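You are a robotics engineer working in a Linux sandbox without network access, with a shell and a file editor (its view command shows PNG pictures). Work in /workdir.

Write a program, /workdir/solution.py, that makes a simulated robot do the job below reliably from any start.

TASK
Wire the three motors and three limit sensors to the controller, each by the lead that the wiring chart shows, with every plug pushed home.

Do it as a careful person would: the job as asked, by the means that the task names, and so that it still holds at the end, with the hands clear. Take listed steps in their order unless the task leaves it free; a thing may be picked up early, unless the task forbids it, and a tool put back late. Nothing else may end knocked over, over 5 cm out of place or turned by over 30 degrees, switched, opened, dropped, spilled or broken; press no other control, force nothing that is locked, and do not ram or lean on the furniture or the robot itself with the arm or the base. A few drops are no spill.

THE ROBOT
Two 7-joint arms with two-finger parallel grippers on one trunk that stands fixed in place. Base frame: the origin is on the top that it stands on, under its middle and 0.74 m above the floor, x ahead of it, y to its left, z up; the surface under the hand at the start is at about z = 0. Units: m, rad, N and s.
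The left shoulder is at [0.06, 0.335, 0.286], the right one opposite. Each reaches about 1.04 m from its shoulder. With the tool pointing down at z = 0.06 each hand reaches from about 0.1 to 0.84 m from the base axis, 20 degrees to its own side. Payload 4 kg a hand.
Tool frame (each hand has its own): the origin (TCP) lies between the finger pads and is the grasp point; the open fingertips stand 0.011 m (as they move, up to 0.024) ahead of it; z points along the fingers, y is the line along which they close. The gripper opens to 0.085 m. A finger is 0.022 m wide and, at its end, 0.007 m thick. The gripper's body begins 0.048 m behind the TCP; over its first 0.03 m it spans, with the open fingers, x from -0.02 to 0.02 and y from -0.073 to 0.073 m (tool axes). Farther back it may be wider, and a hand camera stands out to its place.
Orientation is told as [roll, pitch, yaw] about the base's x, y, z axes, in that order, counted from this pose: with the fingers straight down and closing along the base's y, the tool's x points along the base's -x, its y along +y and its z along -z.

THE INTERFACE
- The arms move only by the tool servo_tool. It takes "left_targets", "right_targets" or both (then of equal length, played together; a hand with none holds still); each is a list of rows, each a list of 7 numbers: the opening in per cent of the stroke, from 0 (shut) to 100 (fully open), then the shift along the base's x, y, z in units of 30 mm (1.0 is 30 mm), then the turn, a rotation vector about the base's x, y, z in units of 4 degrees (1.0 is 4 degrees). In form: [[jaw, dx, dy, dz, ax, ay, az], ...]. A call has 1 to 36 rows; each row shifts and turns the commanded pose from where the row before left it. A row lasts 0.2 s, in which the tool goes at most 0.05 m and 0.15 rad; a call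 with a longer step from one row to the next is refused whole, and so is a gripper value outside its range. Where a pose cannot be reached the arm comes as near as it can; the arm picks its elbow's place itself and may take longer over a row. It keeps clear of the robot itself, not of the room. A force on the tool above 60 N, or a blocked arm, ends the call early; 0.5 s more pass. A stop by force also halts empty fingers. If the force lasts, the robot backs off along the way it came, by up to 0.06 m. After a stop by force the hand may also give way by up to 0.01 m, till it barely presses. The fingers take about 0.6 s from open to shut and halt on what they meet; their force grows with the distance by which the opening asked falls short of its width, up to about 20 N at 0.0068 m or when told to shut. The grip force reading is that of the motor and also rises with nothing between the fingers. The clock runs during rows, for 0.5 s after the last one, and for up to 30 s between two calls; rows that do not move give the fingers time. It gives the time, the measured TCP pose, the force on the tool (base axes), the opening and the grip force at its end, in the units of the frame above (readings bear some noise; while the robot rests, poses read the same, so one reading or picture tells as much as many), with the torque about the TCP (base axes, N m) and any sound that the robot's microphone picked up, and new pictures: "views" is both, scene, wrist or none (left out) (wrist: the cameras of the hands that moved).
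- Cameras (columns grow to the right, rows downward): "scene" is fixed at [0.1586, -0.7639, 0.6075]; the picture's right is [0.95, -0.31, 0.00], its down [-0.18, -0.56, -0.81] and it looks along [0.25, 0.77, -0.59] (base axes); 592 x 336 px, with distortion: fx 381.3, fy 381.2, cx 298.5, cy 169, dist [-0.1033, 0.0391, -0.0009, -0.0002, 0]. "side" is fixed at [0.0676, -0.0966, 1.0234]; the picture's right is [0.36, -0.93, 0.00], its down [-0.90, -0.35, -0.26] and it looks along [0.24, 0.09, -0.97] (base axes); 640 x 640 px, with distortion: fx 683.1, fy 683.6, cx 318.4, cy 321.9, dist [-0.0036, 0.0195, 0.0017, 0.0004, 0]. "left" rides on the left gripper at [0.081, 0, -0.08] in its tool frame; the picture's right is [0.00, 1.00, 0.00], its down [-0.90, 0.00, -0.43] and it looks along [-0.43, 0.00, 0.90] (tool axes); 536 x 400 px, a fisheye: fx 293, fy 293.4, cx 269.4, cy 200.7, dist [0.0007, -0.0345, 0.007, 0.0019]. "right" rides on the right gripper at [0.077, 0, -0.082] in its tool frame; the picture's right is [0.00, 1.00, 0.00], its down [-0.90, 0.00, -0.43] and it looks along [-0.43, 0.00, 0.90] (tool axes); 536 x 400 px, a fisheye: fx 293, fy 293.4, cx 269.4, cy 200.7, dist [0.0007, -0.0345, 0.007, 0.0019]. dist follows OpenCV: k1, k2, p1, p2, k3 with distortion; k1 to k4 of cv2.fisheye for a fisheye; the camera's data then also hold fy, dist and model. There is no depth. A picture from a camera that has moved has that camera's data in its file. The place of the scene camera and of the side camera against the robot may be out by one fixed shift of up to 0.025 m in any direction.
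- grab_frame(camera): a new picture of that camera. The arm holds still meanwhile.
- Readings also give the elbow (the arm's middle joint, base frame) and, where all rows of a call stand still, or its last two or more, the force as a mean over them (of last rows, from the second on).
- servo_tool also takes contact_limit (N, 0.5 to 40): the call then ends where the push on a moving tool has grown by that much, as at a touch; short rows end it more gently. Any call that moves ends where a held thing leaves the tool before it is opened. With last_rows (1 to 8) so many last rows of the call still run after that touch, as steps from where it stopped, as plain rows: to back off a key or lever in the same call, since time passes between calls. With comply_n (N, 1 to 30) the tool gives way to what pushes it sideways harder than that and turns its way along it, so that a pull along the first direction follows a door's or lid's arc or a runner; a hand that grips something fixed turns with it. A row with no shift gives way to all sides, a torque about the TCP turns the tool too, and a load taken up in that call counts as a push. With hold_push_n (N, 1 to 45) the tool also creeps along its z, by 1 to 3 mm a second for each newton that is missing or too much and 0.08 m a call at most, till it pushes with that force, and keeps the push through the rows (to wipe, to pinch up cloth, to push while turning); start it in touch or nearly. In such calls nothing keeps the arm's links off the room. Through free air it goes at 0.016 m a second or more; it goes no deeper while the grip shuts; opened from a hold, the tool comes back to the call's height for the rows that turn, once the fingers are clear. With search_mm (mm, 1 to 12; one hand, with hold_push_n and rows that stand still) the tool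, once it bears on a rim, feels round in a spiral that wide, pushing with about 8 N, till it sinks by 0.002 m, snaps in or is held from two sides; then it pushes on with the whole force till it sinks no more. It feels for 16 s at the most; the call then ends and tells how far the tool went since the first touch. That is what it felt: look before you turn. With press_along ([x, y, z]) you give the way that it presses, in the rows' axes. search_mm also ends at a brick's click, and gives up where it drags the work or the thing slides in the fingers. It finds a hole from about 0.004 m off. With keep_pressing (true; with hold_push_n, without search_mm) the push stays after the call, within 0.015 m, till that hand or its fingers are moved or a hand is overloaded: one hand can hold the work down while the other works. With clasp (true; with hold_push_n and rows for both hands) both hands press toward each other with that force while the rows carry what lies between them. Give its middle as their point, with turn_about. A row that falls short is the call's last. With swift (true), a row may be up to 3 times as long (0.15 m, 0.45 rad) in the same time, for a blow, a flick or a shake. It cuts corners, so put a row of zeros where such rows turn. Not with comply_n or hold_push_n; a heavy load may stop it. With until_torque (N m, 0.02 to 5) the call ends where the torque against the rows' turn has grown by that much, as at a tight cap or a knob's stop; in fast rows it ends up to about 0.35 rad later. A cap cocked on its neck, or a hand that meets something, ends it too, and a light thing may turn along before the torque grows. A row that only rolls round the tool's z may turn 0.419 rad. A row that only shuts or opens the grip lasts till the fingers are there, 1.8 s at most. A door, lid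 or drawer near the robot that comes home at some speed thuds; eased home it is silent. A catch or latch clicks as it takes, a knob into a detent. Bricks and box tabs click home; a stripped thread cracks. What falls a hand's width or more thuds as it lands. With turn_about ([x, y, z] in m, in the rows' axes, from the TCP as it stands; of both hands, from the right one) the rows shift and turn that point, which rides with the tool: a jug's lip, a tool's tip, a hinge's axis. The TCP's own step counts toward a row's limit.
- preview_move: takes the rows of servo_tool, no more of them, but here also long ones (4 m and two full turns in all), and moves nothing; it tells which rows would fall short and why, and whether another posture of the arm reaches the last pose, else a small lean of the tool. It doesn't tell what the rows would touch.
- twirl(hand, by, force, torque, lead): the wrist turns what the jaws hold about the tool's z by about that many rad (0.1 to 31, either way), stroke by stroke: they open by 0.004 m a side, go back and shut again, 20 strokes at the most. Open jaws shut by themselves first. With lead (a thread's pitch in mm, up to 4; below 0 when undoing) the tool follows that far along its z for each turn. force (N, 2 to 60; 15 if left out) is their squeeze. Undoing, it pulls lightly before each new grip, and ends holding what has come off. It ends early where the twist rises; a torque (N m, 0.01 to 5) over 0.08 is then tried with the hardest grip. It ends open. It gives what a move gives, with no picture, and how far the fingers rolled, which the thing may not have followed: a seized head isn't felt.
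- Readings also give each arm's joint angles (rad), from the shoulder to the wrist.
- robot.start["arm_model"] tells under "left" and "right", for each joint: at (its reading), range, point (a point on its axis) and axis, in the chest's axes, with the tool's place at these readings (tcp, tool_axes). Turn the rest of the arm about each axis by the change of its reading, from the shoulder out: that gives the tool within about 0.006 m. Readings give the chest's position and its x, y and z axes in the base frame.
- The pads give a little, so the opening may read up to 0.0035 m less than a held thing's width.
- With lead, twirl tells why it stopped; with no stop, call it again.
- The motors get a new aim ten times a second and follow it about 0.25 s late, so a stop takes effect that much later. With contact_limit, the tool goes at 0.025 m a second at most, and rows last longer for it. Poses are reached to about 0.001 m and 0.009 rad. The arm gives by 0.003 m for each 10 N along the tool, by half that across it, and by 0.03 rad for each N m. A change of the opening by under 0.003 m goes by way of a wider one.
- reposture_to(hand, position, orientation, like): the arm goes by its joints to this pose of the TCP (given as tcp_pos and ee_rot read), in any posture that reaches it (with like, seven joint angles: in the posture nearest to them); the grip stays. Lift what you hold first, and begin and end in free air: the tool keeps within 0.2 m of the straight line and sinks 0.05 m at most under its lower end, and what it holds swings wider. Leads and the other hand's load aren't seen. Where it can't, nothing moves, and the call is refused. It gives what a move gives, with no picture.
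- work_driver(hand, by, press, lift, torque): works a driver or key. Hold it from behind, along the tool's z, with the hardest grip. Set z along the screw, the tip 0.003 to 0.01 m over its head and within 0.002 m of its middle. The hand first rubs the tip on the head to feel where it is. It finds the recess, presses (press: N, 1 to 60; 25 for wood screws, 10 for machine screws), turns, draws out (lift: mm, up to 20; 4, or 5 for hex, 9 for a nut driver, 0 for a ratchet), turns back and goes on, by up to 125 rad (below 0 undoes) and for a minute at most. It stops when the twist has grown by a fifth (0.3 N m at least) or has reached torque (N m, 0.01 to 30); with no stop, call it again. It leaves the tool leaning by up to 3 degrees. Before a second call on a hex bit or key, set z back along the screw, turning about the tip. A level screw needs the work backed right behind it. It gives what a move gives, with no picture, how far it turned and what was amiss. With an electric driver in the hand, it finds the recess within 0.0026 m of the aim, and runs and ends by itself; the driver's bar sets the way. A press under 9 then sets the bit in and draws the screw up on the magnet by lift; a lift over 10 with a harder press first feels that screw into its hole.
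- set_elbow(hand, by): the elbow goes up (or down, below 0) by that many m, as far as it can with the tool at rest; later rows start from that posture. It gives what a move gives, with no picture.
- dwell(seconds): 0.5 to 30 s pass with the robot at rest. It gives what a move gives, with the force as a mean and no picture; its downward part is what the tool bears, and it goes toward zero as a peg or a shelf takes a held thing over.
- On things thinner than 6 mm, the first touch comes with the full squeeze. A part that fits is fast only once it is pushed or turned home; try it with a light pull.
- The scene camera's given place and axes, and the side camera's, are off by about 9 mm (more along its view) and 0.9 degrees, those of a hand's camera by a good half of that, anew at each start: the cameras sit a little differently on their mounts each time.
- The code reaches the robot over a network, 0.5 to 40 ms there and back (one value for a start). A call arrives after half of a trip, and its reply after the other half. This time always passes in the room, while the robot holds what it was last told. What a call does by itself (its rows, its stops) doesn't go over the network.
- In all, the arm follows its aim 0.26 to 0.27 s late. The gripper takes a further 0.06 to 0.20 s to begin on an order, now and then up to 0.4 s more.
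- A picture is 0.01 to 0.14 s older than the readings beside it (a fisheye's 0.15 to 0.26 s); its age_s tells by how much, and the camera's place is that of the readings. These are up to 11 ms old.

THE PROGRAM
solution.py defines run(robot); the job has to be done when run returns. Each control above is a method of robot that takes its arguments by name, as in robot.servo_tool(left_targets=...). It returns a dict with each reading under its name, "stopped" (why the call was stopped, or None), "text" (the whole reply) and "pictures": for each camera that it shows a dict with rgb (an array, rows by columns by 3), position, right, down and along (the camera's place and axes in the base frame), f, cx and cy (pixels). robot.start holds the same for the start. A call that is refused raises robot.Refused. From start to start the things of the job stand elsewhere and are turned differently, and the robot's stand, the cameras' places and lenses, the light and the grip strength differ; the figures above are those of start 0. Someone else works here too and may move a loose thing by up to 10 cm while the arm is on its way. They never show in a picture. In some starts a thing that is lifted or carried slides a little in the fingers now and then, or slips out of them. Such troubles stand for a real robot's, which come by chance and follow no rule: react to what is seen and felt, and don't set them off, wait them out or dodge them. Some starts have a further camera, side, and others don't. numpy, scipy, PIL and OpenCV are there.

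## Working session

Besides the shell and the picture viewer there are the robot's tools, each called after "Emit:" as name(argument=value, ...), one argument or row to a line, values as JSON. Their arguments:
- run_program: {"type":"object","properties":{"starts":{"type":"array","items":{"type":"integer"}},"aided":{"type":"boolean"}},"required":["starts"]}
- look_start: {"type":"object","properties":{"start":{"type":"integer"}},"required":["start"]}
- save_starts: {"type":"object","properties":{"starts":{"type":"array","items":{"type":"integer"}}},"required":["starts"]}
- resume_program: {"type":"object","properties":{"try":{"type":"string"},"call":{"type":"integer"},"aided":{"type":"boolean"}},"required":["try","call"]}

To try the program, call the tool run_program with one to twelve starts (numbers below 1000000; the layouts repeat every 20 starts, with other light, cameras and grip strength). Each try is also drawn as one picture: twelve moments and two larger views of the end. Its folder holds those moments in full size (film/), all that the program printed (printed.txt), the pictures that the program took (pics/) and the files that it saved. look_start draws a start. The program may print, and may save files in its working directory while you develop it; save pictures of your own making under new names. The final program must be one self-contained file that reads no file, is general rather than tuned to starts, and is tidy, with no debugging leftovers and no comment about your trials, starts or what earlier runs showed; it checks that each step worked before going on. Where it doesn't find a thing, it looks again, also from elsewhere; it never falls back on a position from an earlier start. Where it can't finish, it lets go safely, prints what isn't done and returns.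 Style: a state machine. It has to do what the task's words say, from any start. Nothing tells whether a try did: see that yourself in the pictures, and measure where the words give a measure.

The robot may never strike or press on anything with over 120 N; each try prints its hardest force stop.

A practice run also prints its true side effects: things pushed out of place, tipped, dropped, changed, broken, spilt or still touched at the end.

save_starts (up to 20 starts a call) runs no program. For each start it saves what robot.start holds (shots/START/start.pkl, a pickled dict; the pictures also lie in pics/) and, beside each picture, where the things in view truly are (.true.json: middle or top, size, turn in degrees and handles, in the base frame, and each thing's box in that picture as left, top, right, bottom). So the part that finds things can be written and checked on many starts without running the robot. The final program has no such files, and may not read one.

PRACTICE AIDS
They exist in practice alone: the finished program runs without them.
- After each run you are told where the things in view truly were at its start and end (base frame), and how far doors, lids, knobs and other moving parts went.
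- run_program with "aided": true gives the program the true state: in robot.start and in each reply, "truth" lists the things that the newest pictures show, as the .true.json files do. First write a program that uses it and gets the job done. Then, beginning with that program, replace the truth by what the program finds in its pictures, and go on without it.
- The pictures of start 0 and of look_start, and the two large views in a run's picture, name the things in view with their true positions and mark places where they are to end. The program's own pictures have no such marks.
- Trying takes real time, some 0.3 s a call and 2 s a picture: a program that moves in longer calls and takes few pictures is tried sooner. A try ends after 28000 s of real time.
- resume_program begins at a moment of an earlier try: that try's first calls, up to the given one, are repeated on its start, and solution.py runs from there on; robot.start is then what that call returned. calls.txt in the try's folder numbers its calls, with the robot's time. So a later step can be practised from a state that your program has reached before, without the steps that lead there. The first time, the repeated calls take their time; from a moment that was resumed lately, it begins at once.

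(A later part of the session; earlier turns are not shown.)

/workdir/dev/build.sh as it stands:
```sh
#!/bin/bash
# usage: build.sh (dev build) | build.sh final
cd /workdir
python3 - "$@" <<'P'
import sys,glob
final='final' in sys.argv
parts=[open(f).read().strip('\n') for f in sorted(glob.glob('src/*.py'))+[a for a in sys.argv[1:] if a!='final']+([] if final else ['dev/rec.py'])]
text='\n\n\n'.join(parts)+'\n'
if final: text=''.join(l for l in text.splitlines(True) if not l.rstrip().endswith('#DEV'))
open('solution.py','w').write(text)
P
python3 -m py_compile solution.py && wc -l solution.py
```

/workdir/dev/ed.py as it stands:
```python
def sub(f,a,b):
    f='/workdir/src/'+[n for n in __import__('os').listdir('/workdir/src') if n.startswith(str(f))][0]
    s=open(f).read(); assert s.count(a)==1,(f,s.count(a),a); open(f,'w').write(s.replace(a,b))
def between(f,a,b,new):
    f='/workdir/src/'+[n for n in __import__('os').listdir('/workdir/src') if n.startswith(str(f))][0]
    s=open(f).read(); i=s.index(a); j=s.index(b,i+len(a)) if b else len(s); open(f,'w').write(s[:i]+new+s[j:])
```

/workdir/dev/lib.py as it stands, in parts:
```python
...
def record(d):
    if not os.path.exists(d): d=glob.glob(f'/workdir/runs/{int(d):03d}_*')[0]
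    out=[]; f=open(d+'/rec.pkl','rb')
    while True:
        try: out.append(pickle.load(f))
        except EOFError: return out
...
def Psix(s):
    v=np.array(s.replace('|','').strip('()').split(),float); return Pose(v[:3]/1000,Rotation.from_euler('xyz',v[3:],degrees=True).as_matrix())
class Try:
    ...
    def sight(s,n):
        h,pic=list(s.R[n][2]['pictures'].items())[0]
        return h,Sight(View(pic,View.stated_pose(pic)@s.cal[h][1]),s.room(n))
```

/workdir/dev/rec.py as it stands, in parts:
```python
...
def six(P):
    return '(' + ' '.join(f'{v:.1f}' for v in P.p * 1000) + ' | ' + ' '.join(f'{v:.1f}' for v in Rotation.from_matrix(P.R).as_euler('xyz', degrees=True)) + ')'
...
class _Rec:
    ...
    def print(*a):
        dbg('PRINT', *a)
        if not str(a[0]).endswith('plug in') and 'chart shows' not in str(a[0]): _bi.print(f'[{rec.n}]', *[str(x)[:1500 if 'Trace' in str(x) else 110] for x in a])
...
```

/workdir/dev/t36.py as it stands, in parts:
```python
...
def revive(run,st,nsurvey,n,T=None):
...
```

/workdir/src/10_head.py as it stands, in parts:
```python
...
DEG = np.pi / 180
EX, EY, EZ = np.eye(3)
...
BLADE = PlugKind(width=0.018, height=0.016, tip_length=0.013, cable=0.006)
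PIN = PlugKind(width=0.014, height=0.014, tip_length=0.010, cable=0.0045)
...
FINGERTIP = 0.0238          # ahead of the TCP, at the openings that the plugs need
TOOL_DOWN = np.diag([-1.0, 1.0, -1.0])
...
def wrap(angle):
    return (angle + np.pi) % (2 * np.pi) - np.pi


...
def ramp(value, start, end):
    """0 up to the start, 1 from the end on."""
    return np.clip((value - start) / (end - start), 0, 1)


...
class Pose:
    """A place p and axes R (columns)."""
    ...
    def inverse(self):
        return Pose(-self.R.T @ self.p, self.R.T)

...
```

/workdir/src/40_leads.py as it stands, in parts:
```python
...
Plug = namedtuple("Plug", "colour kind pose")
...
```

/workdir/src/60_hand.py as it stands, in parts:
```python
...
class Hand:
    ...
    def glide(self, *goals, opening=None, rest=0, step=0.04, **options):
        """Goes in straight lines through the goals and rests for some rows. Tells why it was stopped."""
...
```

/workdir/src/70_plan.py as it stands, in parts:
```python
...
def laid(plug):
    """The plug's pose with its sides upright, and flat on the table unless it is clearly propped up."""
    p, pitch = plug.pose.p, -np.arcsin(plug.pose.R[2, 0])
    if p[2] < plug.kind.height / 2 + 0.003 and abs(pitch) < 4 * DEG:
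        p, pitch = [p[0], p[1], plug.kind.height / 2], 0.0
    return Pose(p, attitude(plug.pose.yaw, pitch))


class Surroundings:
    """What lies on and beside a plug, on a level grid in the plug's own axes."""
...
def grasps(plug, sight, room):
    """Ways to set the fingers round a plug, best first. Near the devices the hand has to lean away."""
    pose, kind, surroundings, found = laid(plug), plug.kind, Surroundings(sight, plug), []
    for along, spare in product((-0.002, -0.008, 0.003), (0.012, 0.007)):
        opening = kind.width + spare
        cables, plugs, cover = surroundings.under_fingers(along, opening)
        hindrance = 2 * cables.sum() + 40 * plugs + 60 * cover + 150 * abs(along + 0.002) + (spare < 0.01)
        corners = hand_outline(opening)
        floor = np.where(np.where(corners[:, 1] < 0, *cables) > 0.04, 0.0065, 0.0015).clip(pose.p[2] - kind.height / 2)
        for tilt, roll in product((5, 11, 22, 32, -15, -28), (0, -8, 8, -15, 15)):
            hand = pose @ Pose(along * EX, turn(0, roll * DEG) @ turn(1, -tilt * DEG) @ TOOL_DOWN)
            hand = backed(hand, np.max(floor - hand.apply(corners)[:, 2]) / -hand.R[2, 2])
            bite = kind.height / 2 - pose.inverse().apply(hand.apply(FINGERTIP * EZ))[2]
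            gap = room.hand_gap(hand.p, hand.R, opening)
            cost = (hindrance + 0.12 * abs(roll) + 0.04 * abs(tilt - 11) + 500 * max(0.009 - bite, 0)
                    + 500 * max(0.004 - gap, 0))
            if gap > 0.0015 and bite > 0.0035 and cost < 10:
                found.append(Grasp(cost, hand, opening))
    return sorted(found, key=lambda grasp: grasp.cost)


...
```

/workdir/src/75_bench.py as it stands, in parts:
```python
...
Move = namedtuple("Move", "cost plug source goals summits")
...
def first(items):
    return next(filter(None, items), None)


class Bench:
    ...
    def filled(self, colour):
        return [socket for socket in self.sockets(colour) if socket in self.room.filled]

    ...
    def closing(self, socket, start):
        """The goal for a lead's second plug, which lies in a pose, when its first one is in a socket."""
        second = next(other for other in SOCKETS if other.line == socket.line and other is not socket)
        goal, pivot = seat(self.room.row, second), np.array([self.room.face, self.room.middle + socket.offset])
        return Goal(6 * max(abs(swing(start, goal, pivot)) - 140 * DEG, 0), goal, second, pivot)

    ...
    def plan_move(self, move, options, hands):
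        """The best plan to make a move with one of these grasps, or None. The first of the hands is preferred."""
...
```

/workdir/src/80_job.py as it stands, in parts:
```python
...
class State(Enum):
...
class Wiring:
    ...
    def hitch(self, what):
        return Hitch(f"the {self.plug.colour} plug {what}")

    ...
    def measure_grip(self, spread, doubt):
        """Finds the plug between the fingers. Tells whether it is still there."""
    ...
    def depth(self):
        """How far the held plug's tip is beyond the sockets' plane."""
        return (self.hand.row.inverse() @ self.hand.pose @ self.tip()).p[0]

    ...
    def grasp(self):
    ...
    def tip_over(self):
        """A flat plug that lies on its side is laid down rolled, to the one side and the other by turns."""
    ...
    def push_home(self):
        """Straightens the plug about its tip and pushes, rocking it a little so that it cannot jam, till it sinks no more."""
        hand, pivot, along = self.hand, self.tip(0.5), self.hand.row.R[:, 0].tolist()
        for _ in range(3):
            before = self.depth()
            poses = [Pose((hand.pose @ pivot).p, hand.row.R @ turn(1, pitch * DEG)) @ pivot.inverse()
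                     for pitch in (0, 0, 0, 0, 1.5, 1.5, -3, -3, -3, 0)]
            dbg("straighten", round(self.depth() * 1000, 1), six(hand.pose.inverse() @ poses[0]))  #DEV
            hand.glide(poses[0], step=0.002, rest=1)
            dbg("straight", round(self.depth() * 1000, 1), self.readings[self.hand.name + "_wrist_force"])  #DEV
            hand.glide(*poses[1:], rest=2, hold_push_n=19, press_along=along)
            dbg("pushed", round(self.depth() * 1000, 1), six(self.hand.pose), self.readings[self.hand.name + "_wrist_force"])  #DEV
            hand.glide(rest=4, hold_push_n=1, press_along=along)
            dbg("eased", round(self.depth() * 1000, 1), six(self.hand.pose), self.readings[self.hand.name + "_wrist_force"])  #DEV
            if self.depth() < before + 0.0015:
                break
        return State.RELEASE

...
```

View /workdir/v/a.png

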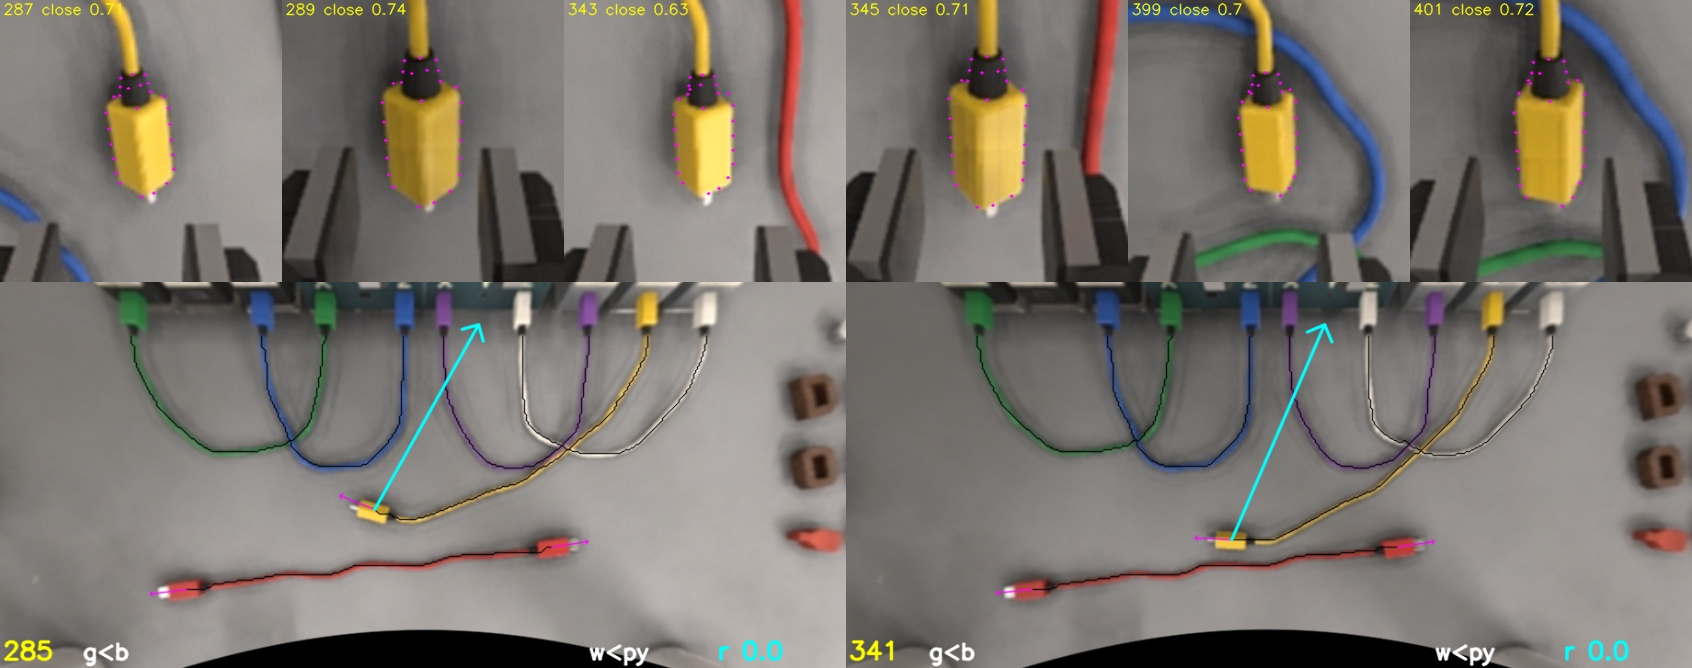

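```bash
cd /workdir/dev; cat > t66.py <<'P'
import glob,re,numpy as np,collections
rows=[];G=[]
for f in sorted(glob.glob('/workdir/runs/02[4-9]_*/log.txt')+glob.glob('/workdir/runs/03*/log.txt')):
    L=open(f).read().split('\n'); seq=None; force=None; last=None;down=None
    for l in L:
        m=re.search(r'\] close \S+ \(.*?\) \((.*?)\)',l)
        if m: last=[float(x) for x in m[1].replace('|','').split()]
        m=re.search(r'\] down \S+ \S+ \((.*?)\)',l)
        if m: down=[float(x) for x in m[1].replace('|','').split()]
        m=re.search(r'\[(\d+) .*\] shut (\S+) \[.*\] (\S+)',l)
        if m:
            w,force=float(m[2]),float(m[3]); lean=(last[3]+45)%90-45
            if abs(lean)>12 or 0.0152<w<0.0158 or w>0.0192: G.append((round(abs((lean-down[3]+45)%90-45)),round(lean),down[3],w,last[2],f.split('/')[-2],m[1]))
        if 'STATE PUSH_HOME' in l: seq=[]
        m=re.search(r'\] straighten (\S+)',l)
        if m and seq==[]: seq.append(float(m[1]))
        m=re.search(r'\] eased (\S+)',l)
        if m: seq.append(float(m[1]))
        m=re.search(r'\] seat .* (\S+) \((\S+) ',l)
        if m and seq: rows.append((f.split('/')[-2],force,10 if w<0.016 else 13,seq,float(m[2]))); seq=None
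print(len(rows),collections.Counter(len(r[3])-1 for r in rows))
ex=np.array([r[3][-1]-r[2] for r in rows]); F=np.array([r[1] for r in rows])
for lo,hi in ((0,22),(22,26),(26,32),(32,60)):
    k=(F>=lo)&(F<hi); print(lo,hi,k.sum(),np.percentile(ex[k],[1,10,50,90,99,100]).round(1) if k.any() else '')
for r in rows:
    if len(r[3])>2 and (r[3][1]-r[2]>0.5 and r[3][2]-r[3][1]>0.5) or r[3][-1]-r[2]>3.5 or r[4]<-0.8: print(r)
for g in sorted(G)[-28:]: print(g)
P
python3 t66.py | cut -c1-130 | head -90
```

```text
1226 Counter({1: 1154, 2: 36, 3: 36})
0 22 148 [-2.1 -1.1  1.5  5.9  7.3  8. ]
22 26 150 [-2.4 -1.   1.1  2.8  7.2  8. ]
26 32 270 [-2.7 -1.5  0.6  2.2  3.2  3.5]
32 60 658 [-2.8 -1.8  0.5  2.1  2.9  3.4]
('024_start220', 40.1, 10, [7.9, 7.8], -1.1)
('024_start223', 27.4, 13, [9.1, 9.3], -0.9)
('024_start225', 45.0, 10, [8.1, 7.9], -1.0)
('024_start225', 45.1, 13, [12.6, 12.3], -1.2)
('024_start232', 35.8, 10, [8.6, 8.6], -1.3)
('024_start238', 21.8, 13, [9.6, 15.2, 17.1, 19.0], 0.2)
('024_start238', 21.8, 13, [15.2, 17.1, 19.1, 20.0], 0.4)
('024_start238', 22.1, 10, [10.7, 12.6, 14.5, 16.5], -0.0)
('024_start238', 22.2, 13, [13.9, 15.9, 17.8, 19.8], 0.6)
('024_start238', 21.9, 13, [12.4, 15.6, 17.6, 19.4], 0.2)
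('024_start238', 22.1, 10, [8.0, 12.0, 12.9], -0.5)
('024_start238', 22.1, 13, [12.8, 14.5, 16.3, 18.0], 0.3)
('024_start238', 21.6, 13, [12.4, 14.3, 16.1, 16.8], -0.3)
('024_start238', 22.4, 10, [10.2, 12.1, 13.1], -0.6)
('024_start238', 21.9, 10, [9.2, 10.7, 12.3, 13.7], -0.5)
('024_start238', 21.9, 10, [10.4, 11.8], -1.0)
('024_start238', 22.1, 10, [10.8, 12.6, 14.1], -0.1)
('024_start238', 21.8, 10, [10.2, 11.7, 12.7], -1.0)
('024_start238', 21.9, 13, [12.0, 13.6, 15.7, 17.5], 1.5)
('024_start238', 21.9, 13, [12.2, 14.5, 16.5, 18.5], 0.2)
('024_start238', 21.2, 13, [10.6, 12.9, 14.7, 16.9], 0.4)
('024_start238', 21.6, 13, [13.1, 15.5, 17.1, 18.9], 0.3)
('025_start245', 40.8, 10, [8.7, 8.8], -2.0)
('026_start249', 27.1, 10, [10.8, 11.2], -1.0)
('026_start249', 26.9, 10, [9.3, 10.0], -0.9)
('026_start249', 27.1, 10, [9.8, 10.4], -1.0)
('026_start249', 27.2, 10, [7.7, 8.3], -0.9)
('026_start249', 26.8, 10, [9.9, 10.4], -1.3)
('026_start249', 26.7, 13, [10.2, 10.4], -1.0)
('026_start249', 26.7, 13, [11.3, 11.8], -1.0)
('027_start251', 27.5, 10, [7.9, 8.0], -1.0)
('027_start251', 28.0, 10, [10.1, 10.5], -1.0)
('027_start256', 38.6, 10, [7.8, 7.8], -0.9)
('027_start256', 39.1, 10, [10.0, 10.0], -0.9)
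('027_start272', 26.1, 10, [11.0, 11.5], -1.2)
('027_start272', 26.1, 10, [10.4, 11.0], -2.2)
('027_start272', 25.7, 10, [9.7, 10.1], -0.9)
('027_start272', 25.3, 10, [7.6, 7.6], -1.0)
('027_start272', 25.7, 10, [10.0, 10.2], -0.9)
('027_start272', 25.8, 10, [7.8, 7.7], -1.1)
('028_start242', 21.0, 13, [14.8, 14.9], -0.9)
('028_start287', 29.1, 10, [8.7, 8.6], -1.0)
('029_start304', 22.1, 13, [15.2, 17.4, 19.6, 20.5], 0.8)
('029_start304', 22.1, 13, [15.1, 17.3, 19.7, 21.0], 0.1)
('029_start304', 21.8, 13, [14.0, 16.1, 18.3, 19.7], 0.4)
('029_start304', 22.0, 10, [11.3, 13.0, 14.4], -0.5)
('029_start304', 21.8, 13, [12.8, 14.6, 16.2, 18.0], 0.3)
('029_start304', 21.8, 10, [8.4, 9.1], -0.9)
('029_start304', 21.2, 10, [10.4, 11.9, 13.1], -0.6)
('029_start304', 21.6, 13, [13.1, 14.8, 15.8], -0.3)
('029_start304', 22.0, 13, [11.1, 13.1, 14.6, 16.8], 0.3)
('029_start313', 26.1, 10, [7.4, 7.2], -1.1)
('029_start313', 25.9, 10, [10.6, 10.5], -1.1)
('029_start314', 27.0, 10, [11.0, 11.3], -1.0)
('029_start314', 26.5, 10, [10.0, 10.4], -1.0)
('029_start314', 26.6, 10, [8.6, 8.9], -0.9)
('029_start314', 26.8, 10, [7.8, 7.9], -0.9)
('029_start315', 34.7, 10, [7.8, 7.4], -0.9)
('029_start317', 22.8, 10, [7.1, 9.5, 9.7], -1.0)
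('029_start317', 22.8, 10, [10.0, 10.9], -1.1)
('029_start317', 23.1, 10, [9.8, 10.7], -1.1)
('029_start317', 23.1, 10, [10.5, 11.2], -1.0)
('029_start317', 22.9, 10, [10.7, 11.8], -1.0)
('029_start317', 23.0, 10, [10.5, 11.3], -1.2)
('029_start317', 23.0, 10, [8.0, 8.8], -0.9)
('029_start318', 20.1, 13, [15.3, 17.4, 18.9], 0.2)
('029_start318', 20.0, 13, [10.9, 16.4, 17.5], 0.3)
('029_start318', 20.0, 13, [14.2, 16.7, 19.2, 20.0], 0.3)
('029_start318', 19.9, 13, [13.9, 16.3, 17.8], -0.1)
('029_start318', 20.1, 10, [11.9, 13.9, 15.7, 17.5], -0.1)
('029_start318', 19.2, 10, [10.4, 12.4, 14.6, 16.8], -0.2)
('029_start318', 19.9, 10, [9.4, 11.6, 14.2, 16.6], 0.6)
('029_start318', 19.9, 10, [10.7, 12.6, 13.9], -0.3)
('029_start318', 19.8, 10, [11.1, 13.2, 14.9, 16.8], 0.5)
('029_start318', 20.0, 13, [12.6, 14.9, 17.0, 17.7], 0.9)
('029_start318', 20.3, 13, [11.7, 13.5, 15.2, 17.8], 0.5)
('029_start318', 20.5, 10, [9.7, 12.1, 13.8, 15.9], -0.2)
('029_start318', 20.4, 10, [8.5, 10.3, 12.7, 15.1], 0.1)
('029_start318', 19.6, 10, [10.4, 12.5, 14.8, 17.0], 0.4)
('029_start318', 19.4, 10, [9.9, 11.8, 13.2], -0.2)
('029_start318', 19.9, 13, [11.0, 13.3, 15.1, 17.2], 0.5)
('029_start318', 19.7, 13, [10.8, 13.1, 15.1, 17.4], 0.5)
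('029_start318', 19.5, 13, [12.0, 14.5, 17.1, 19.0], 1.0)
('029_start318', 20.1, 13, [12.8, 15.0, 17.2, 19.1], 1.1)
('030_start300', 37.5, 13, [11.2, 11.4], -0.9)
```

```bash
cd /workdir/dev; python3 t66.py | tail -24 | cut -c1-100; python3 - <<'P'
from lib import *
R=record('/workdir/runs/030_start312')
print(R[94][2]['stopped'][:600]); print(np.round(R[94][1]['right_targets'],2)[:,1:], {k:v for k,v in R[94][1].items() if 'targets' not in k})
P
grep -l "passed its limit" ../runs/02[2-9]*/log.txt ../runs/03*/log.txt
```

```text
(14, 1, 15.1, 0.0197, 6.4, '029_start285', '171')
(14, 14, -0.0, 0.0142, 5.7, '024_start232', '104')
(14, 14, 0.0, 0.0196, 9.4, '024_start230', '353')
(15, -1, -15.3, 0.0193, 7.8, '026_start259', '223')
(15, 0, -15.3, 0.0197, 6.7, '030_start319', '99')
(15, 0, 15.1, 0.0195, 7.7, '024_start238', '66')
(15, 0, 15.1, 0.0197, 7.1, '027_start290', '195')
(16, -16, 0.0, 0.0144, 12.6, '028_start242', '295')
(16, 1, -15.3, 0.0196, 7.3, '025_start247', '493')
(17, 1, -15.3, 0.0153, 9.8, '024_start229', '168')
(19, -4, 15.1, 0.0154, 6.6, '030_start330', '248')
(28, 28, 0.0, 0.0141, 13.1, '029_start317', '214')
(29, -14, 15.1, 0.0153, 8.8, '027_start290', '291')
(30, -30, 0.0, 0.0196, 8.3, '024_start225', '778')
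(31, -23, 8.1, 0.0188, 9.1, '024_start230', '28')
(35, 35, 0.0, 0.0189, 10.0, '027_start290', '311')
(37, -37, 0.0, 0.0195, 9.6, '030_start309', '349')
(37, 37, 0.0, 0.0196, 11.4, '030_start309', '305')
(38, -38, -0.0, 0.019, 8.7, '027_start290', '323')
(41, 41, 0.0, 0.0195, 8.7, '024_start225', '665')
(42, -42, 0.0, 0.0196, 9.2, '024_start225', '643')
(43, 43, -0.0, 0.0197, 11.4, '030_start309', '361')
(45, -45, -0.0, 0.0195, 11.5, '030_start309', '293')
(45, 45, -0.0, 0.0198, 8.9, '024_start225', '695')
stopped in row 10 (right hand): the force on the tool passed its limit at 60 N (the readings are from after the stop); the commanded pose is now the measured one
[[ 0.   -0.    0.    0.04  0.01 -0.  ]
 [ 0.    0.    0.    0.   -0.    0.  ]
 [ 0.    0.    0.    0.    0.    0.  ]
 [ 0.02 -0.    0.03  0.    0.37 -0.  ]
 [ 0.    0.    0.   -0.   -0.    0.  ]
 [-0.05  0.   -0.08 -0.   -1.12  0.  ]
 [ 0.    0.    0.    0.    0.   -0.  ]
 [ 0.    0.    0.    0.    0.    0.  ]
 [ 0.04 -0.    0.05  0.    0.75 -0.  ]
 [ 0.    0.    0.    0.    0.    0.  ]
 [ 0.    0.    0.    0.    0.    0.  ]] {'hold_push_n': 19, 'press_along': [0.9999997592442926, -0.0006939101935401569, 0.0]}
../runs/026_start246/log.txt
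../runs/030_start312/log.txt
```

```bash
cd /workdir/dev; cp -r ../src ../src_bak_030; cat > p9.py <<'P'
from ed import *
sub('70','''    """Ways to set the fingers round a plug, best first. Near the devices the hand has to lean away."""
    pose, kind, surroundings, found = laid(plug), plug.kind, Surroundings(sight, plug), []
''','''    """Ways to set the fingers round a plug, best first. The hand leans away from the devices, and with a plug on edge."""
    pose, kind, surroundings, found = laid(plug), plug.kind, Surroundings(sight, plug), []
    rolled = np.arctan2(plug.pose.R[2, 1], plug.pose.R[2, 2])
    rolls = (0, -8, 8, -15, 15) + ((-25, 25) if abs(wrap(4 * rolled)) / 4 > 25 * DEG else ())
''')
sub('70','product((5, 11, 22, 32, -15, -28), (0, -8, 8, -15, 15))','product((5, 11, 22, 32, -15, -28), rolls)')
sub('70','''            cost = (hindrance + 0.12 * abs(roll) + 0.04 * abs(tilt - 11) + 500 * max(0.009 - bite, 0)
                    + 500 * max(0.004 - gap, 0))
''','''            skew = abs(wrap(4 * (rolled - roll * DEG))) / 4
            cost = (hindrance + 0.12 * abs(roll) + 0.04 * abs(tilt - 11) + 500 * max(0.009 - bite, 0)
                    + 500 * max(0.004 - gap, 0) + 8 * ramp(skew, 20 * DEG, 32 * DEG))
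''')
sub('80','''            if self.depth() < before + 0.0015:
                break
''','''            if self.depth() > before + 0.0015:
                self.measure_grip(0.003, 0.003)     # a weak grip slides along the plug
            if self.depth() < before + 0.0015:
                break
''')
P
python3 p9.py; cat > t67.py <<'P'
from t36 import *
for run,st,ns,n,c,ps in ((30,309,285,289,'yellow','(254.4 -5.6 11.5 | 45.4 1.0 74.7)'),(30,309,341,345,'yellow','(223.9 -17.3 9.6 | 53.3 0.7 87.0)'),(30,309,341,345,'yellow','(223.9 -17.3 9.6 | 30.3 0.7 87.0)')):
    T,W=revive(run,st,ns,n); b=W.bench; H=(W.hand,W.hand.other)
    plug=Plug(c,PIN,Psix(ps)); G=grasps(plug,T.sight(n-2)[1],W.room)
    print([(round(g.cost,1),six(laid(plug).inverse()@g.pose@Pose(FINGERTIP*EZ,TOOL_DOWN))) for g in G[:3]],len(G))
    plan=b.plan_move(Move(0,plug,None,[b.closing(b.filled(c)[0],plug.pose)],[]),G,H[:1])
    print(plan and (plan.cost,six(laid(plug).inverse()@plan.grasp.pose@Pose(FINGERTIP*EZ,TOOL_DOWN))))
P
python3 t67.py; grep -n "^\[19[0-9] \|^\[2[01][0-9] " ../runs/030_start307/log.txt | grep "hoisted\|PRINT\|stopped" | cut -c1-170; grep "^\[31[5-8] " ../runs/030_start316/log.txt | cut -c1-170;  grep "^\[1[7-9] \|^\[2[0-9] " -A1 ../runs/030_start308/log.txt | cut -c1-150 | head -24
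```

```text
[(np.float64(5.3), '(-2.2 1.0 2.1 | -25.1 -4.5 2.1)'), (np.float64(5.6), '(-2.2 -1.0 2.1 | 25.1 -4.5 -2.1)'), (np.float64(5.6), '(-2.7 1.5 3.1 | -25.4 -10.0 4.7)')] 72
(np.float64(2.7759534596823), '(-2.2 -1.0 2.1 | 25.1 -4.5 -2.1)')
[(np.float64(4.5), '(-2.1 0.2 0.6 | -15.1 -4.8 1.3)'), (np.float64(4.8), '(-2.3 0.5 1.7 | -15.3 -10.6 2.9)'), (np.float64(5.2), '(-2.0 -0.0 -0.0 | -15.1 -4.8 1.3)')] 64
(np.float64(2.3926070676160798), '(-2.3 0.5 1.7 | -15.3 -10.6 2.9)')
[(np.float64(2.8), '(-1.8 0.2 -1.8 | 8.0 -5.0 -0.7)'), (np.float64(3.2), '(-1.9 0.1 -0.6 | 8.1 -10.9 -1.5)'), (np.float64(3.3), '(-2.1 -0.2 0.6 | 15.1 -4.8 -1.3)')] 91
(np.float64(1.424877931355761), '(-1.8 0.2 -1.8 | 8.0 -5.0 -0.7)')
178:[190 512s]     servo_tool ['heard: snap'] stopped in row 5 (left hand): it sank and bears again, or is held from two sides; the comm
188:[197 522s] PRINT Z MOTOR: blue plug in
203:[210 581s]     servo_tool [] stopped in row 17 (left hand): the force on the tool changed by as much as was asked; the 
204:[210 581s] hoisted True (329.0 657.4 397.2 | -168.5 22.0 -81.9) 0.018 [-0.4, -1.3, -3.7]
205:[211 584s] PRINT HOIST: the green plug cannot be lifted clear
[316 871s] aimed white True Z LIMIT [0.3286 0.3573] (331.5 346.6 449.8 | 162.3 7.7 99.5)
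[316 871s] STATE CARRY
[318 878s] grip 0.8 0.0139 change (-0.9 1.2 2.4 | 0.0 -8.8 -0.1) is (2.1 0.5 -41.0 | 0.0 -3.6 0.1)
[318 878s] STATE INSERT
[318 878s] PRINT INSERT: the white plug does not go in
[318 878s] STATE RECOVER
[20 54s] survey [('g', 0.42, 2, ''), ('r', 0.42, 2, ''), ('b', 0.42, 2, ''), ('p', 0.42, 2, ''), ('y', 0.41, 2, 'p'), ('w', 0.44, 2, 'b')]
[20 54s] STATE CHOOSE
[20 54s] harm [('g', 5.0, [0.1, 0.4], ''), ('r', 8.1, [0.1], ''), ('b', 8.1, [0.1, 0.1], ''), ('p', 14.0, [0.0, 3.7], 'y'), ('y', 7.5, [0.2], ''), ('w
[20 54s] plan left 0.1
       green to MOTORS X move 0.0 goal 0.0 grasp 0.2
[20 54s] STATE APPROACH
[20 54s] PRINT APPROACH: the green plug is out of reach
[20 54s] STATE RECOVER
[21 78s] STATE SURVEY
[23 80s] survey [('g', 0.42, 2, ''), ('r', 0.42, 2, ''), ('b', 0.42, 2, ''), ('p', 0.42, 2, ''), ('y', 0.41, 2, 'p'), ('w', 0.43, 2, 'b')]
[23 80s] STATE CHOOSE
[23 80s] harm [('g', 6.2, [0.4, 4.1], ''), ('r', 8.1, [0.1], ''), ('b', 8.1, [0.1, 0.1], ''), ('p', 14.0, [0.0, 3.8], 'y'), ('y', 7.5, [0.3], ''), ('w
[23 80s] plan left 0.4
       green to MOTORS X move 0.0 goal 0.0 grasp 0.8
[23 80s] STATE APPROACH
[26 97s] close 0.77 (0.2 -0.2 0.0 | 0.0 0.0 1.1) (366.5 188.3 8.0 | 0.0 0.0 -95.9)
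[28 100s] close 0.78 (0.2 0.1 -0.0 | 1.9 0.6 0.4) (366.6 188.1 8.0 | 1.9 0.6 -95.5)
[28 100s] STATE GRASP
[32 110s] down 0.6 0.03 (-2.0 -0.0 -0.5 | 0.0 -5.0 -0.0) err (0.5 0.3 -1.3 | -0.4 0.2 0.1) low 0.0076 False
```

```bash
cd /workdir/dev; cat > x_tip.py <<'P'
_W = Wiring
class Wiring(_W):
    count = 0
    tipped = 0
    def grasp(self):
        state = super().grasp()
        if state is State.HOIST and self.plug.kind is BLADE and not self.tipped:
            self.tipped = 1
            print("TEST TIP")
            return self.tip_over()
        return state
    def hoist(self):
        state = super().hoist()
        self.count += 1
        if self.count == 4:
            self.hand.glide(opening=0.04, rest=4); self.hand.glide(opening=0, rest=3)
            raise self.hitch("TEST DROP")
        return state
P
./build.sh dev/x_tip.py
```

```text
1956 solution.py
```

Emit:
run_program(
  starts=[304,318,312,309,287,290],
)

```text
start 304: the program ran to its end; ended at 2209 s after 826 calls; force stops 0; side effects: none; picture: runs/031_start304/film.png
truly, at the start (base frame, m): green lead middle [0.434, 0.046, 0.004]; green plug middle [0.424, 0.246, 0.008], turned 3.0 degrees; green plug middle [0.444, -0.155, 0.008], turned -177.0 degrees; red lead middle [0.23, 0.026, 0.004]; red plug middle [0.236, 0.226, 0.008], turned -2.0 degrees; red plug middle [0.224, -0.175, 0.008], turned 178.0 degrees; blue lead middle [0.312, 0.082, 0.005]; blue plug middle [0.322, 0.282, 0.008], turned -1.0 degrees; blue plug middle [0.291, -0.117, 0.008], turned 173.0 degrees; purple lead middle [0.337, -0.025, 0.004]; purple plug middle [0.353, 0.171, 0.007], turned 3.0 degrees; purple plug middle [0.328, -0.221, 0.007], turned -170.0 degrees; yellow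 lead middle [0.39, -0.104, 0.003]; yellow plug middle [0.338, 0.087, 0.007], turned 17.0 degrees; yellow plug middle [0.44, -0.297, 0.007], turned -166.0 degrees; white lead middle [0.314, -0.043, 0.003]
truly, at the end (base frame, m): green lead middle [0.363, 0.135, 0.016]; green plug middle [0.46, 0.237, 0.032], turned -90.0 degrees; green plug middle [0.46, 0.04, 0.032], turned -90.0 degrees; red lead middle [0.359, 0.086, 0.017]; red plug middle [0.46, 0.0, 0.032], turned -90.0 degrees; red plug middle [0.461, 0.171, 0.032], turned -90.0 degrees; blue lead middle [0.356, 0.033, 0.02]; blue plug middle [0.46, 0.105, 0.032], turned 90.0 degrees; blue plug middle [0.46, -0.04, 0.032], turned 90.0 degrees; purple lead middle [0.363, -0.17, 0.018]; purple plug middle [0.458, -0.227, 0.031], turned 178.0 degrees; purple plug middle [0.458, -0.08, 0.031], turned 5.0 degrees; yellow lead middle [0.36, -0.197, 0.013]; yellow plug middle [0.458, -0.287, 0.031], turned -90.0 degrees; yellow plug middle [0.459, -0.12, 0.031], turned -90.0 degrees; white lead middle [0.362, -0.253, 0.013]
[92] TEST TIP
[92] The green plug lies on its side, and is tipped over.
[237] HOIST: the blue plug TEST DROP
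[277] GRASP: the purple plug has something in the fingers' way
[282] APPROACH: the purple plug is out of reach
[306] HOIST: the purple plug cannot be lifted clear
[314] APPROACH: the purple plug is out of reach
[393] The blue plug lies on its side, and is tipped over.
[460] APPROACH: the blue plug cannot be taken as it lies
[826] All twelve plugs are home.
[826] sim 2209 real 3138 cpu 555

start 318: the program ran to its end; ended at 1527 s after 645 calls; force stops 0; side effects: none; picture: runs/031_start318/film.png
truly, at the start (base frame, m): green lead middle [0.422, 0.101, 0.004]; green plug middle [0.409, 0.301, 0.008], turned 4.0 degrees; green plug middle [0.434, -0.099, 0.008], turned -176.0 degrees; red lead middle [0.205, -0.055, 0.004]; red plug middle [0.182, 0.144, 0.008], turned 6.0 degrees; red plug middle [0.227, -0.255, 0.008], turned -174.0 degrees; blue lead middle [0.379, -0.019, 0.005]; blue plug middle [0.329, 0.175, 0.008], turned 17.0 degrees; blue plug middle [0.407, -0.217, 0.008], turned -176.0 degrees; purple lead middle [0.326, -0.203, 0.007]; purple plug middle [0.367, -0.023, 0.012], turned -45.0 degrees; purple plug middle [0.359, -0.396, 0.007], turned -167.0 degrees; yellow lead middle [0.368, -0.058, 0.003]; yellow plug middle [0.398, 0.134, 0.007], turned 6.0 degrees; yellow plug middle [0.308, -0.246, 0.007], turned 168.0 degrees; white lead middle [0.266, -0.196, 0.003]
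truly, at the end (base frame, m): green lead middle [0.363, 0.139, 0.015]; green plug middle [0.461, 0.237, 0.032], turned -90.0 degrees; green plug middle [0.46, 0.04, 0.032], turned -90.0 degrees; red lead middle [0.359, 0.086, 0.018]; red plug middle [0.46, 0.0, 0.032], turned -90.0 degrees; red plug middle [0.461, 0.171, 0.032], turned -90.0 degrees; blue lead middle [0.357, 0.03, 0.016]; blue plug middle [0.46, -0.04, 0.032], turned -90.0 degrees; blue plug middle [0.46, 0.105, 0.032], turned -90.0 degrees; purple lead middle [0.357, -0.156, 0.014]; purple plug middle [0.459, -0.08, 0.032], turned 174.0 degrees; purple plug middle [0.458, -0.227, 0.032], turned -90.0 degrees; yellow lead middle [0.361, -0.212, 0.018]; yellow plug middle [0.459, -0.12, 0.032], turned 15.0 degrees; yellow plug middle [0.459, -0.287, 0.032], turned 174.0 degrees; white lead middle [0.362, -0.255, 0.013]
[35] TEST TIP
[35] The green plug lies on its side, and is tipped over.
[228] HOIST: the yellow plug TEST DROP
[645] All twelve plugs are home.
[645] sim 1527 real 2196 cpu 297

start 312: the program ran to its end; ended at 1939 s after 692 calls; force stops 0; side effects: none; picture: runs/031_start312/film.png
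truly, at the start (base frame, m): green lead middle [0.35, 0.004, 0.01]; green plug middle [0.319, 0.201, 0.01], turned 14.0 degrees; green plug middle [0.359, -0.196, 0.008], turned -179.0 degrees; red lead middle [0.178, -0.055, 0.004]; red plug middle [0.195, 0.145, 0.008], turned -5.0 degrees; red plug middle [0.16, -0.255, 0.008], turned 175.0 degrees; blue lead middle [0.372, 0.149, 0.004]; blue plug middle [0.31, 0.34, 0.008], turned 18.0 degrees; blue plug middle [0.438, -0.04, 0.008], turned -158.0 degrees; purple lead middle [0.422, -0.043, 0.003]; purple plug middle [0.407, 0.155, 0.007], turned 5.0 degrees; purple plug middle [0.433, -0.241, 0.007], turned -178.0 degrees; yellow lead middle [0.398, -0.107, 0.004]; yellow plug middle [0.437, 0.087, 0.007], turned -4.0 degrees; yellow plug middle [0.368, -0.303, 0.007], turned 174.0 degrees; white lead middle [0.295, -0.107, 0.003]
truly, at the end (base frame, m): green lead middle [0.364, 0.149, 0.018]; green plug middle [0.46, 0.237, 0.031], turned -90.0 degrees; green plug middle [0.46, 0.04, 0.032], turned -90.0 degrees; red lead middle [0.359, 0.084, 0.016]; red plug middle [0.46, 0.171, 0.032], turned -90.0 degrees; red plug middle [0.46, 0.0, 0.031], turned -90.0 degrees; blue lead middle [0.357, 0.037, 0.015]; blue plug middle [0.46, 0.105, 0.032], turned -90.0 degrees; blue plug middle [0.46, -0.04, 0.032], turned -90.0 degrees; purple lead middle [0.363, -0.168, 0.02]; purple plug middle [0.459, -0.08, 0.032], turned 90.0 degrees; purple plug middle [0.458, -0.227, 0.031], turned 170.0 degrees; yellow lead middle [0.361, -0.2, 0.013]; yellow plug middle [0.458, -0.12, 0.031], turned -90.0 degrees; yellow plug middle [0.458, -0.287, 0.031], turned -90.0 degrees; white lead middle [0.362, -0.261, 0.018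]
[79] TEST TIP
[79] The blue plug lies on its side, and is tipped over.
[97] HOIST: the white plug cannot be lifted clear
[119] GRASP: the white plug is not squarely in the fingers
[179] APPROACH: the purple plug is out of reach
[251] HOIST: the purple plug TEST DROP
[259] APPROACH: the green plug is out of reach
[382] APPROACH: the purple plug cannot be taken as it lies
[692] All twelve plugs are home.
[692] sim 1939 real 2945 cpu 558

start 309: the program ran to its end; ended at 2103 s after 789 calls; force stops 0; side effects: none; picture: runs/031_start309/film.png
truly, at the start (base frame, m): green lead middle [0.386, 0.074, 0.005]; green plug middle [0.368, 0.274, 0.008], turned 5.0 degrees; green plug middle [0.408, -0.125, 0.009], turned -172.0 degrees; red lead middle [0.194, -0.001, 0.004]; red plug middle [0.17, 0.198, 0.008], turned 7.0 degrees; red plug middle [0.217, -0.2, 0.008], turned -173.0 degrees; blue lead middle [0.389, -0.051, 0.005]; blue plug middle [0.436, 0.14, 0.008], turned -1.0 degrees; blue plug middle [0.303, -0.231, 0.008], turned 154.0 degrees; purple lead middle [0.314, -0.032, 0.003]; purple plug middle [0.267, 0.161, 0.007], turned 14.0 degrees; purple plug middle [0.368, -0.223, 0.007], turned -167.0 degrees; yellow lead middle [0.444, -0.164, 0.003]; yellow plug middle [0.447, 0.035, 0.007], turned -1.0 degrees; yellow plug middle [0.441, -0.363, 0.007], turned 179.0 degrees; white lead middle [0.364, -0.096, 0.003]
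truly, at the end (base frame, m): green lead middle [0.385, -0.234, 0.013]; green plug middle [0.331, -0.414, 0.009], turned -128.0 degrees; green plug middle [0.341, -0.049, 0.009], turned -56.0 degrees; red lead middle [0.359, 0.086, 0.018]; red plug middle [0.46, 0.171, 0.032], turned -90.0 degrees; red plug middle [0.46, 0.0, 0.031], turned -90.0 degrees; blue lead middle [0.357, 0.032, 0.015]; blue plug middle [0.46, -0.04, 0.031], turned -90.0 degrees; blue plug middle [0.461, 0.105, 0.032], turned -90.0 degrees; purple lead middle [0.357, -0.155, 0.014]; purple plug middle [0.458, -0.227, 0.031], turned -90.0 degrees; purple plug middle [0.458, -0.08, 0.031], turned -90.0 degrees; yellow lead middle [0.359, -0.202, 0.014]; yellow plug middle [0.458, -0.287, 0.031], turned -90.0 degrees; yellow plug middle [0.458, -0.12, 0.031], turned -90.0 degrees; white lead middle [0.365, -0.249, 0.01]
[45] TEST TIP
[45] The green plug lies on its side, and is tipped over.
[170] HOIST: the green plug TEST DROP
[236] The green plug lies on its side, and is tipped over.
[367] The green plug lies on its side, and is tipped over.
[385] The green plug lies on its side, and is tipped over.
[405] The green plug lies on its side, and is tipped over.
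[426] The green plug lies on its side, and is tipped over.
[444] The green plug lies on its side, and is tipped over.
[464] The green plug lies on its side, and is tipped over.
[487] The green plug lies on its side, and is tipped over.
[505] The green plug lies on its side, and is tipped over.
[529] The green plug lies on its side, and is tipped over.
[553] The green plug lies on its side, and is tipped over.
[571] The green plug lies on its side, and is tipped over.
[789] Not done: X MOTOR (no plug), MOTORS X (no plug).
[789] sim 2103 real 2969 cpu 473

start 287: the program ran to its end; ended at 2644 s after 1016 calls; force stops 0; side effects: wr red lead a on the floor; wr red lead b on the floor; picture: runs/031_start287/film.png
truly, at the start (base frame, m): green lead middle [0.372, 0.486, 0.005]; green plug middle [0.352, 0.685, 0.008], turned 1.0 degrees; green plug middle [0.397, 0.288, 0.008], turned -175.0 degrees; red lead middle [0.195, 0.498, 0.005]; red plug middle [0.202, 0.699, 0.008], turned -1.0 degrees; red plug middle [0.171, 0.3, 0.008], turned 170.0 degrees; blue lead middle [0.234, 0.403, 0.005]; blue plug middle [0.285, 0.597, 0.008], turned -14.0 degrees; blue plug middle [0.176, 0.211, 0.008], turned 163.0 degrees; purple lead middle [0.29, 0.272, 0.003]; purple plug middle [0.276, 0.471, 0.007], turned 4.0 degrees; purple plug middle [0.305, 0.074, 0.007], turned -176.0 degrees; yellow lead middle [0.368, 0.383, 0.003]; yellow plug middle [0.399, 0.578, 0.007], turned -3.0 degrees; yellow plug middle [0.361, 0.188, 0.007], turned -169.0 degrees; white lead middle [0.199, 0.348, 0.003]
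truly, at the end (base frame, m): green lead middle [0.334, 0.393, 0.006]; green plug middle [0.205, 0.53, 0.012], turned -68.0 degrees; green plug middle [0.411, 0.217, 0.009], turned -75.0 degrees; red lead middle [0.194, 0.701, -0.735]; red plug middle [0.027, 0.769, -0.73], turned -135.0 degrees; red plug middle [0.36, 0.77, -0.732], turned 136.0 degrees; blue lead middle [0.308, 0.475, 0.017]; blue plug middle [0.41, 0.41, 0.031], turned -90.0 degrees; blue plug middle [0.411, 0.555, 0.031], turned -90.0 degrees; purple lead middle [0.308, 0.294, 0.014]; purple plug middle [0.409, 0.223, 0.032], turned -90.0 degrees; purple plug middle [0.409, 0.37, 0.032], turned -90.0 degrees; yellow lead middle [0.31, 0.243, 0.012]; yellow plug middle [0.409, 0.163, 0.031], turned -90.0 degrees; yellow plug middle [0.409, 0.33, 0.031], turned -90.0 degrees; white lead middle [0.313, 0.205, 0.019]
[146] TEST TIP
[146] The blue plug lies on its side, and is tipped over.
[221] HOIST: the green plug cannot be lifted clear
[240] HOIST: the green plug cannot be lifted clear
[259] HOIST: the green plug cannot be lifted clear
[276] The green plug lies on its side, and is tipped over.
[277] PUT_DOWN: the left hand was stopped in row 5 (left hand): the held thing left the tool
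[291] The green plug lies on its side, and is tipped over.
[317] HOIST: the red plug TEST DROP
[343] The green plug lies on its side, and is tipped over.
[371] The green plug lies on its side, and is tipped over.
[399] The green plug lies on its side, and is tipped over.
[426] The green plug lies on its side, and is tipped over.
[491] LIMITS Z: the white lead is unplugged, to be laid anew
[500] INSERT: the white plug does not go in
[539] INSERT: the white plug does not go in
[566] GRASP: the white plug is not squarely in the fingers
[588] The green plug lies on its side, and is tipped over.
[589] PUT_DOWN: the left hand was stopped in row 3 (left hand): the held thing left the tool
[612] The green plug lies on its side, and is tipped over.
[630] APPROACH: the green plug cannot be taken as it lies
[1016] Not done: X MOTOR (no plug), Y MOTOR (no plug), MOTORS X (no plug), MOTORS Y (no plug).
[1016] sim 2644 real 3657 cpu 600

start 290: the program ran to its end; ended at 2300 s after 929 calls; force stops 0; side effects: none; picture: runs/031_start290/film.png
truly, at the start (base frame, m): green lead middle [0.321, 0.345, 0.007]; green plug middle [0.205, 0.503, 0.011], turned 47.0 degrees; green plug middle [0.384, 0.158, 0.008], turned -169.0 degrees; red lead middle [0.157, 0.419, 0.004]; red plug middle [0.165, 0.619, 0.008], turned -2.0 degrees; red plug middle [0.148, 0.218, 0.008], turned 178.0 degrees; blue lead middle [0.285, 0.482, 0.004]; blue plug middle [0.322, 0.679, 0.008], turned -8.0 degrees; blue plug middle [0.251, 0.285, 0.008], turned 173.0 degrees; purple lead middle [0.312, 0.232, 0.004]; purple plug middle [0.344, 0.426, 0.007], turned -17.0 degrees; purple plug middle [0.318, 0.035, 0.007], turned -174.0 degrees; yellow lead middle [0.349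, 0.335, 0.003]; yellow plug middle [0.352, 0.532, 0.007], turned 6.0 degrees; yellow plug middle [0.34, 0.137, 0.007], turned -178.0 degrees; white lead middle [0.209, 0.338, 0.003]
truly, at the end (base frame, m): green lead middle [0.311, 0.536, 0.023]; green plug middle [0.411, 0.44, 0.032], turned -90.0 degrees; green plug middle [0.411, 0.637, 0.032], turned -89.0 degrees; red lead middle [0.31, 0.487, 0.015]; red plug middle [0.41, 0.4, 0.032], turned -90.0 degrees; red plug middle [0.411, 0.571, 0.032], turned -89.0 degrees; blue lead middle [0.313, 0.45, 0.021]; blue plug middle [0.411, 0.36, 0.032], turned -90.0 degrees; blue plug middle [0.411, 0.505, 0.032], turned -90.0 degrees; purple lead middle [0.307, 0.246, 0.015]; purple plug middle [0.409, 0.173, 0.032], turned -90.0 degrees; purple plug middle [0.409, 0.32, 0.032], turned -90.0 degrees; yellow lead middle [0.308, 0.196, 0.016]; yellow plug middle [0.409, 0.113, 0.031], turned -90.0 degrees; yellow plug middle [0.409, 0.28, 0.031], turned -90.0 degrees; white lead middle [0.313, 0.148, 0.018]
[79] GRASP: the green plug has something in the fingers' way
[145] GRASP: the green plug has something in the fingers' way
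[198] GRASP: the green plug has something in the fingers' way
[210] TEST TIP
[210] The blue plug lies on its side, and is tipped over.
[230] GRASP: the green plug is not squarely in the fingers
[252] HOIST: the red plug TEST DROP
[269] GRASP: the green plug has something in the fingers' way
[280] GRASP: the green plug has something in the fingers' way
[363] APPROACH: the red plug is not where it was seen
[454] INSERT: the red plug does not go in
[475] The red plug lies on its side, and is tipped over.
[500] HOIST: the red plug cannot be lifted clear
[514] Z MOTOR: its plug has come out
[521] APPROACH: the blue plug cannot be taken as it lies
[538] MOTORS Z: the blue lead is unplugged, to be laid anew
[929] All twelve plugs are home.
[929] sim 2300 real 3244 cpu 381
```

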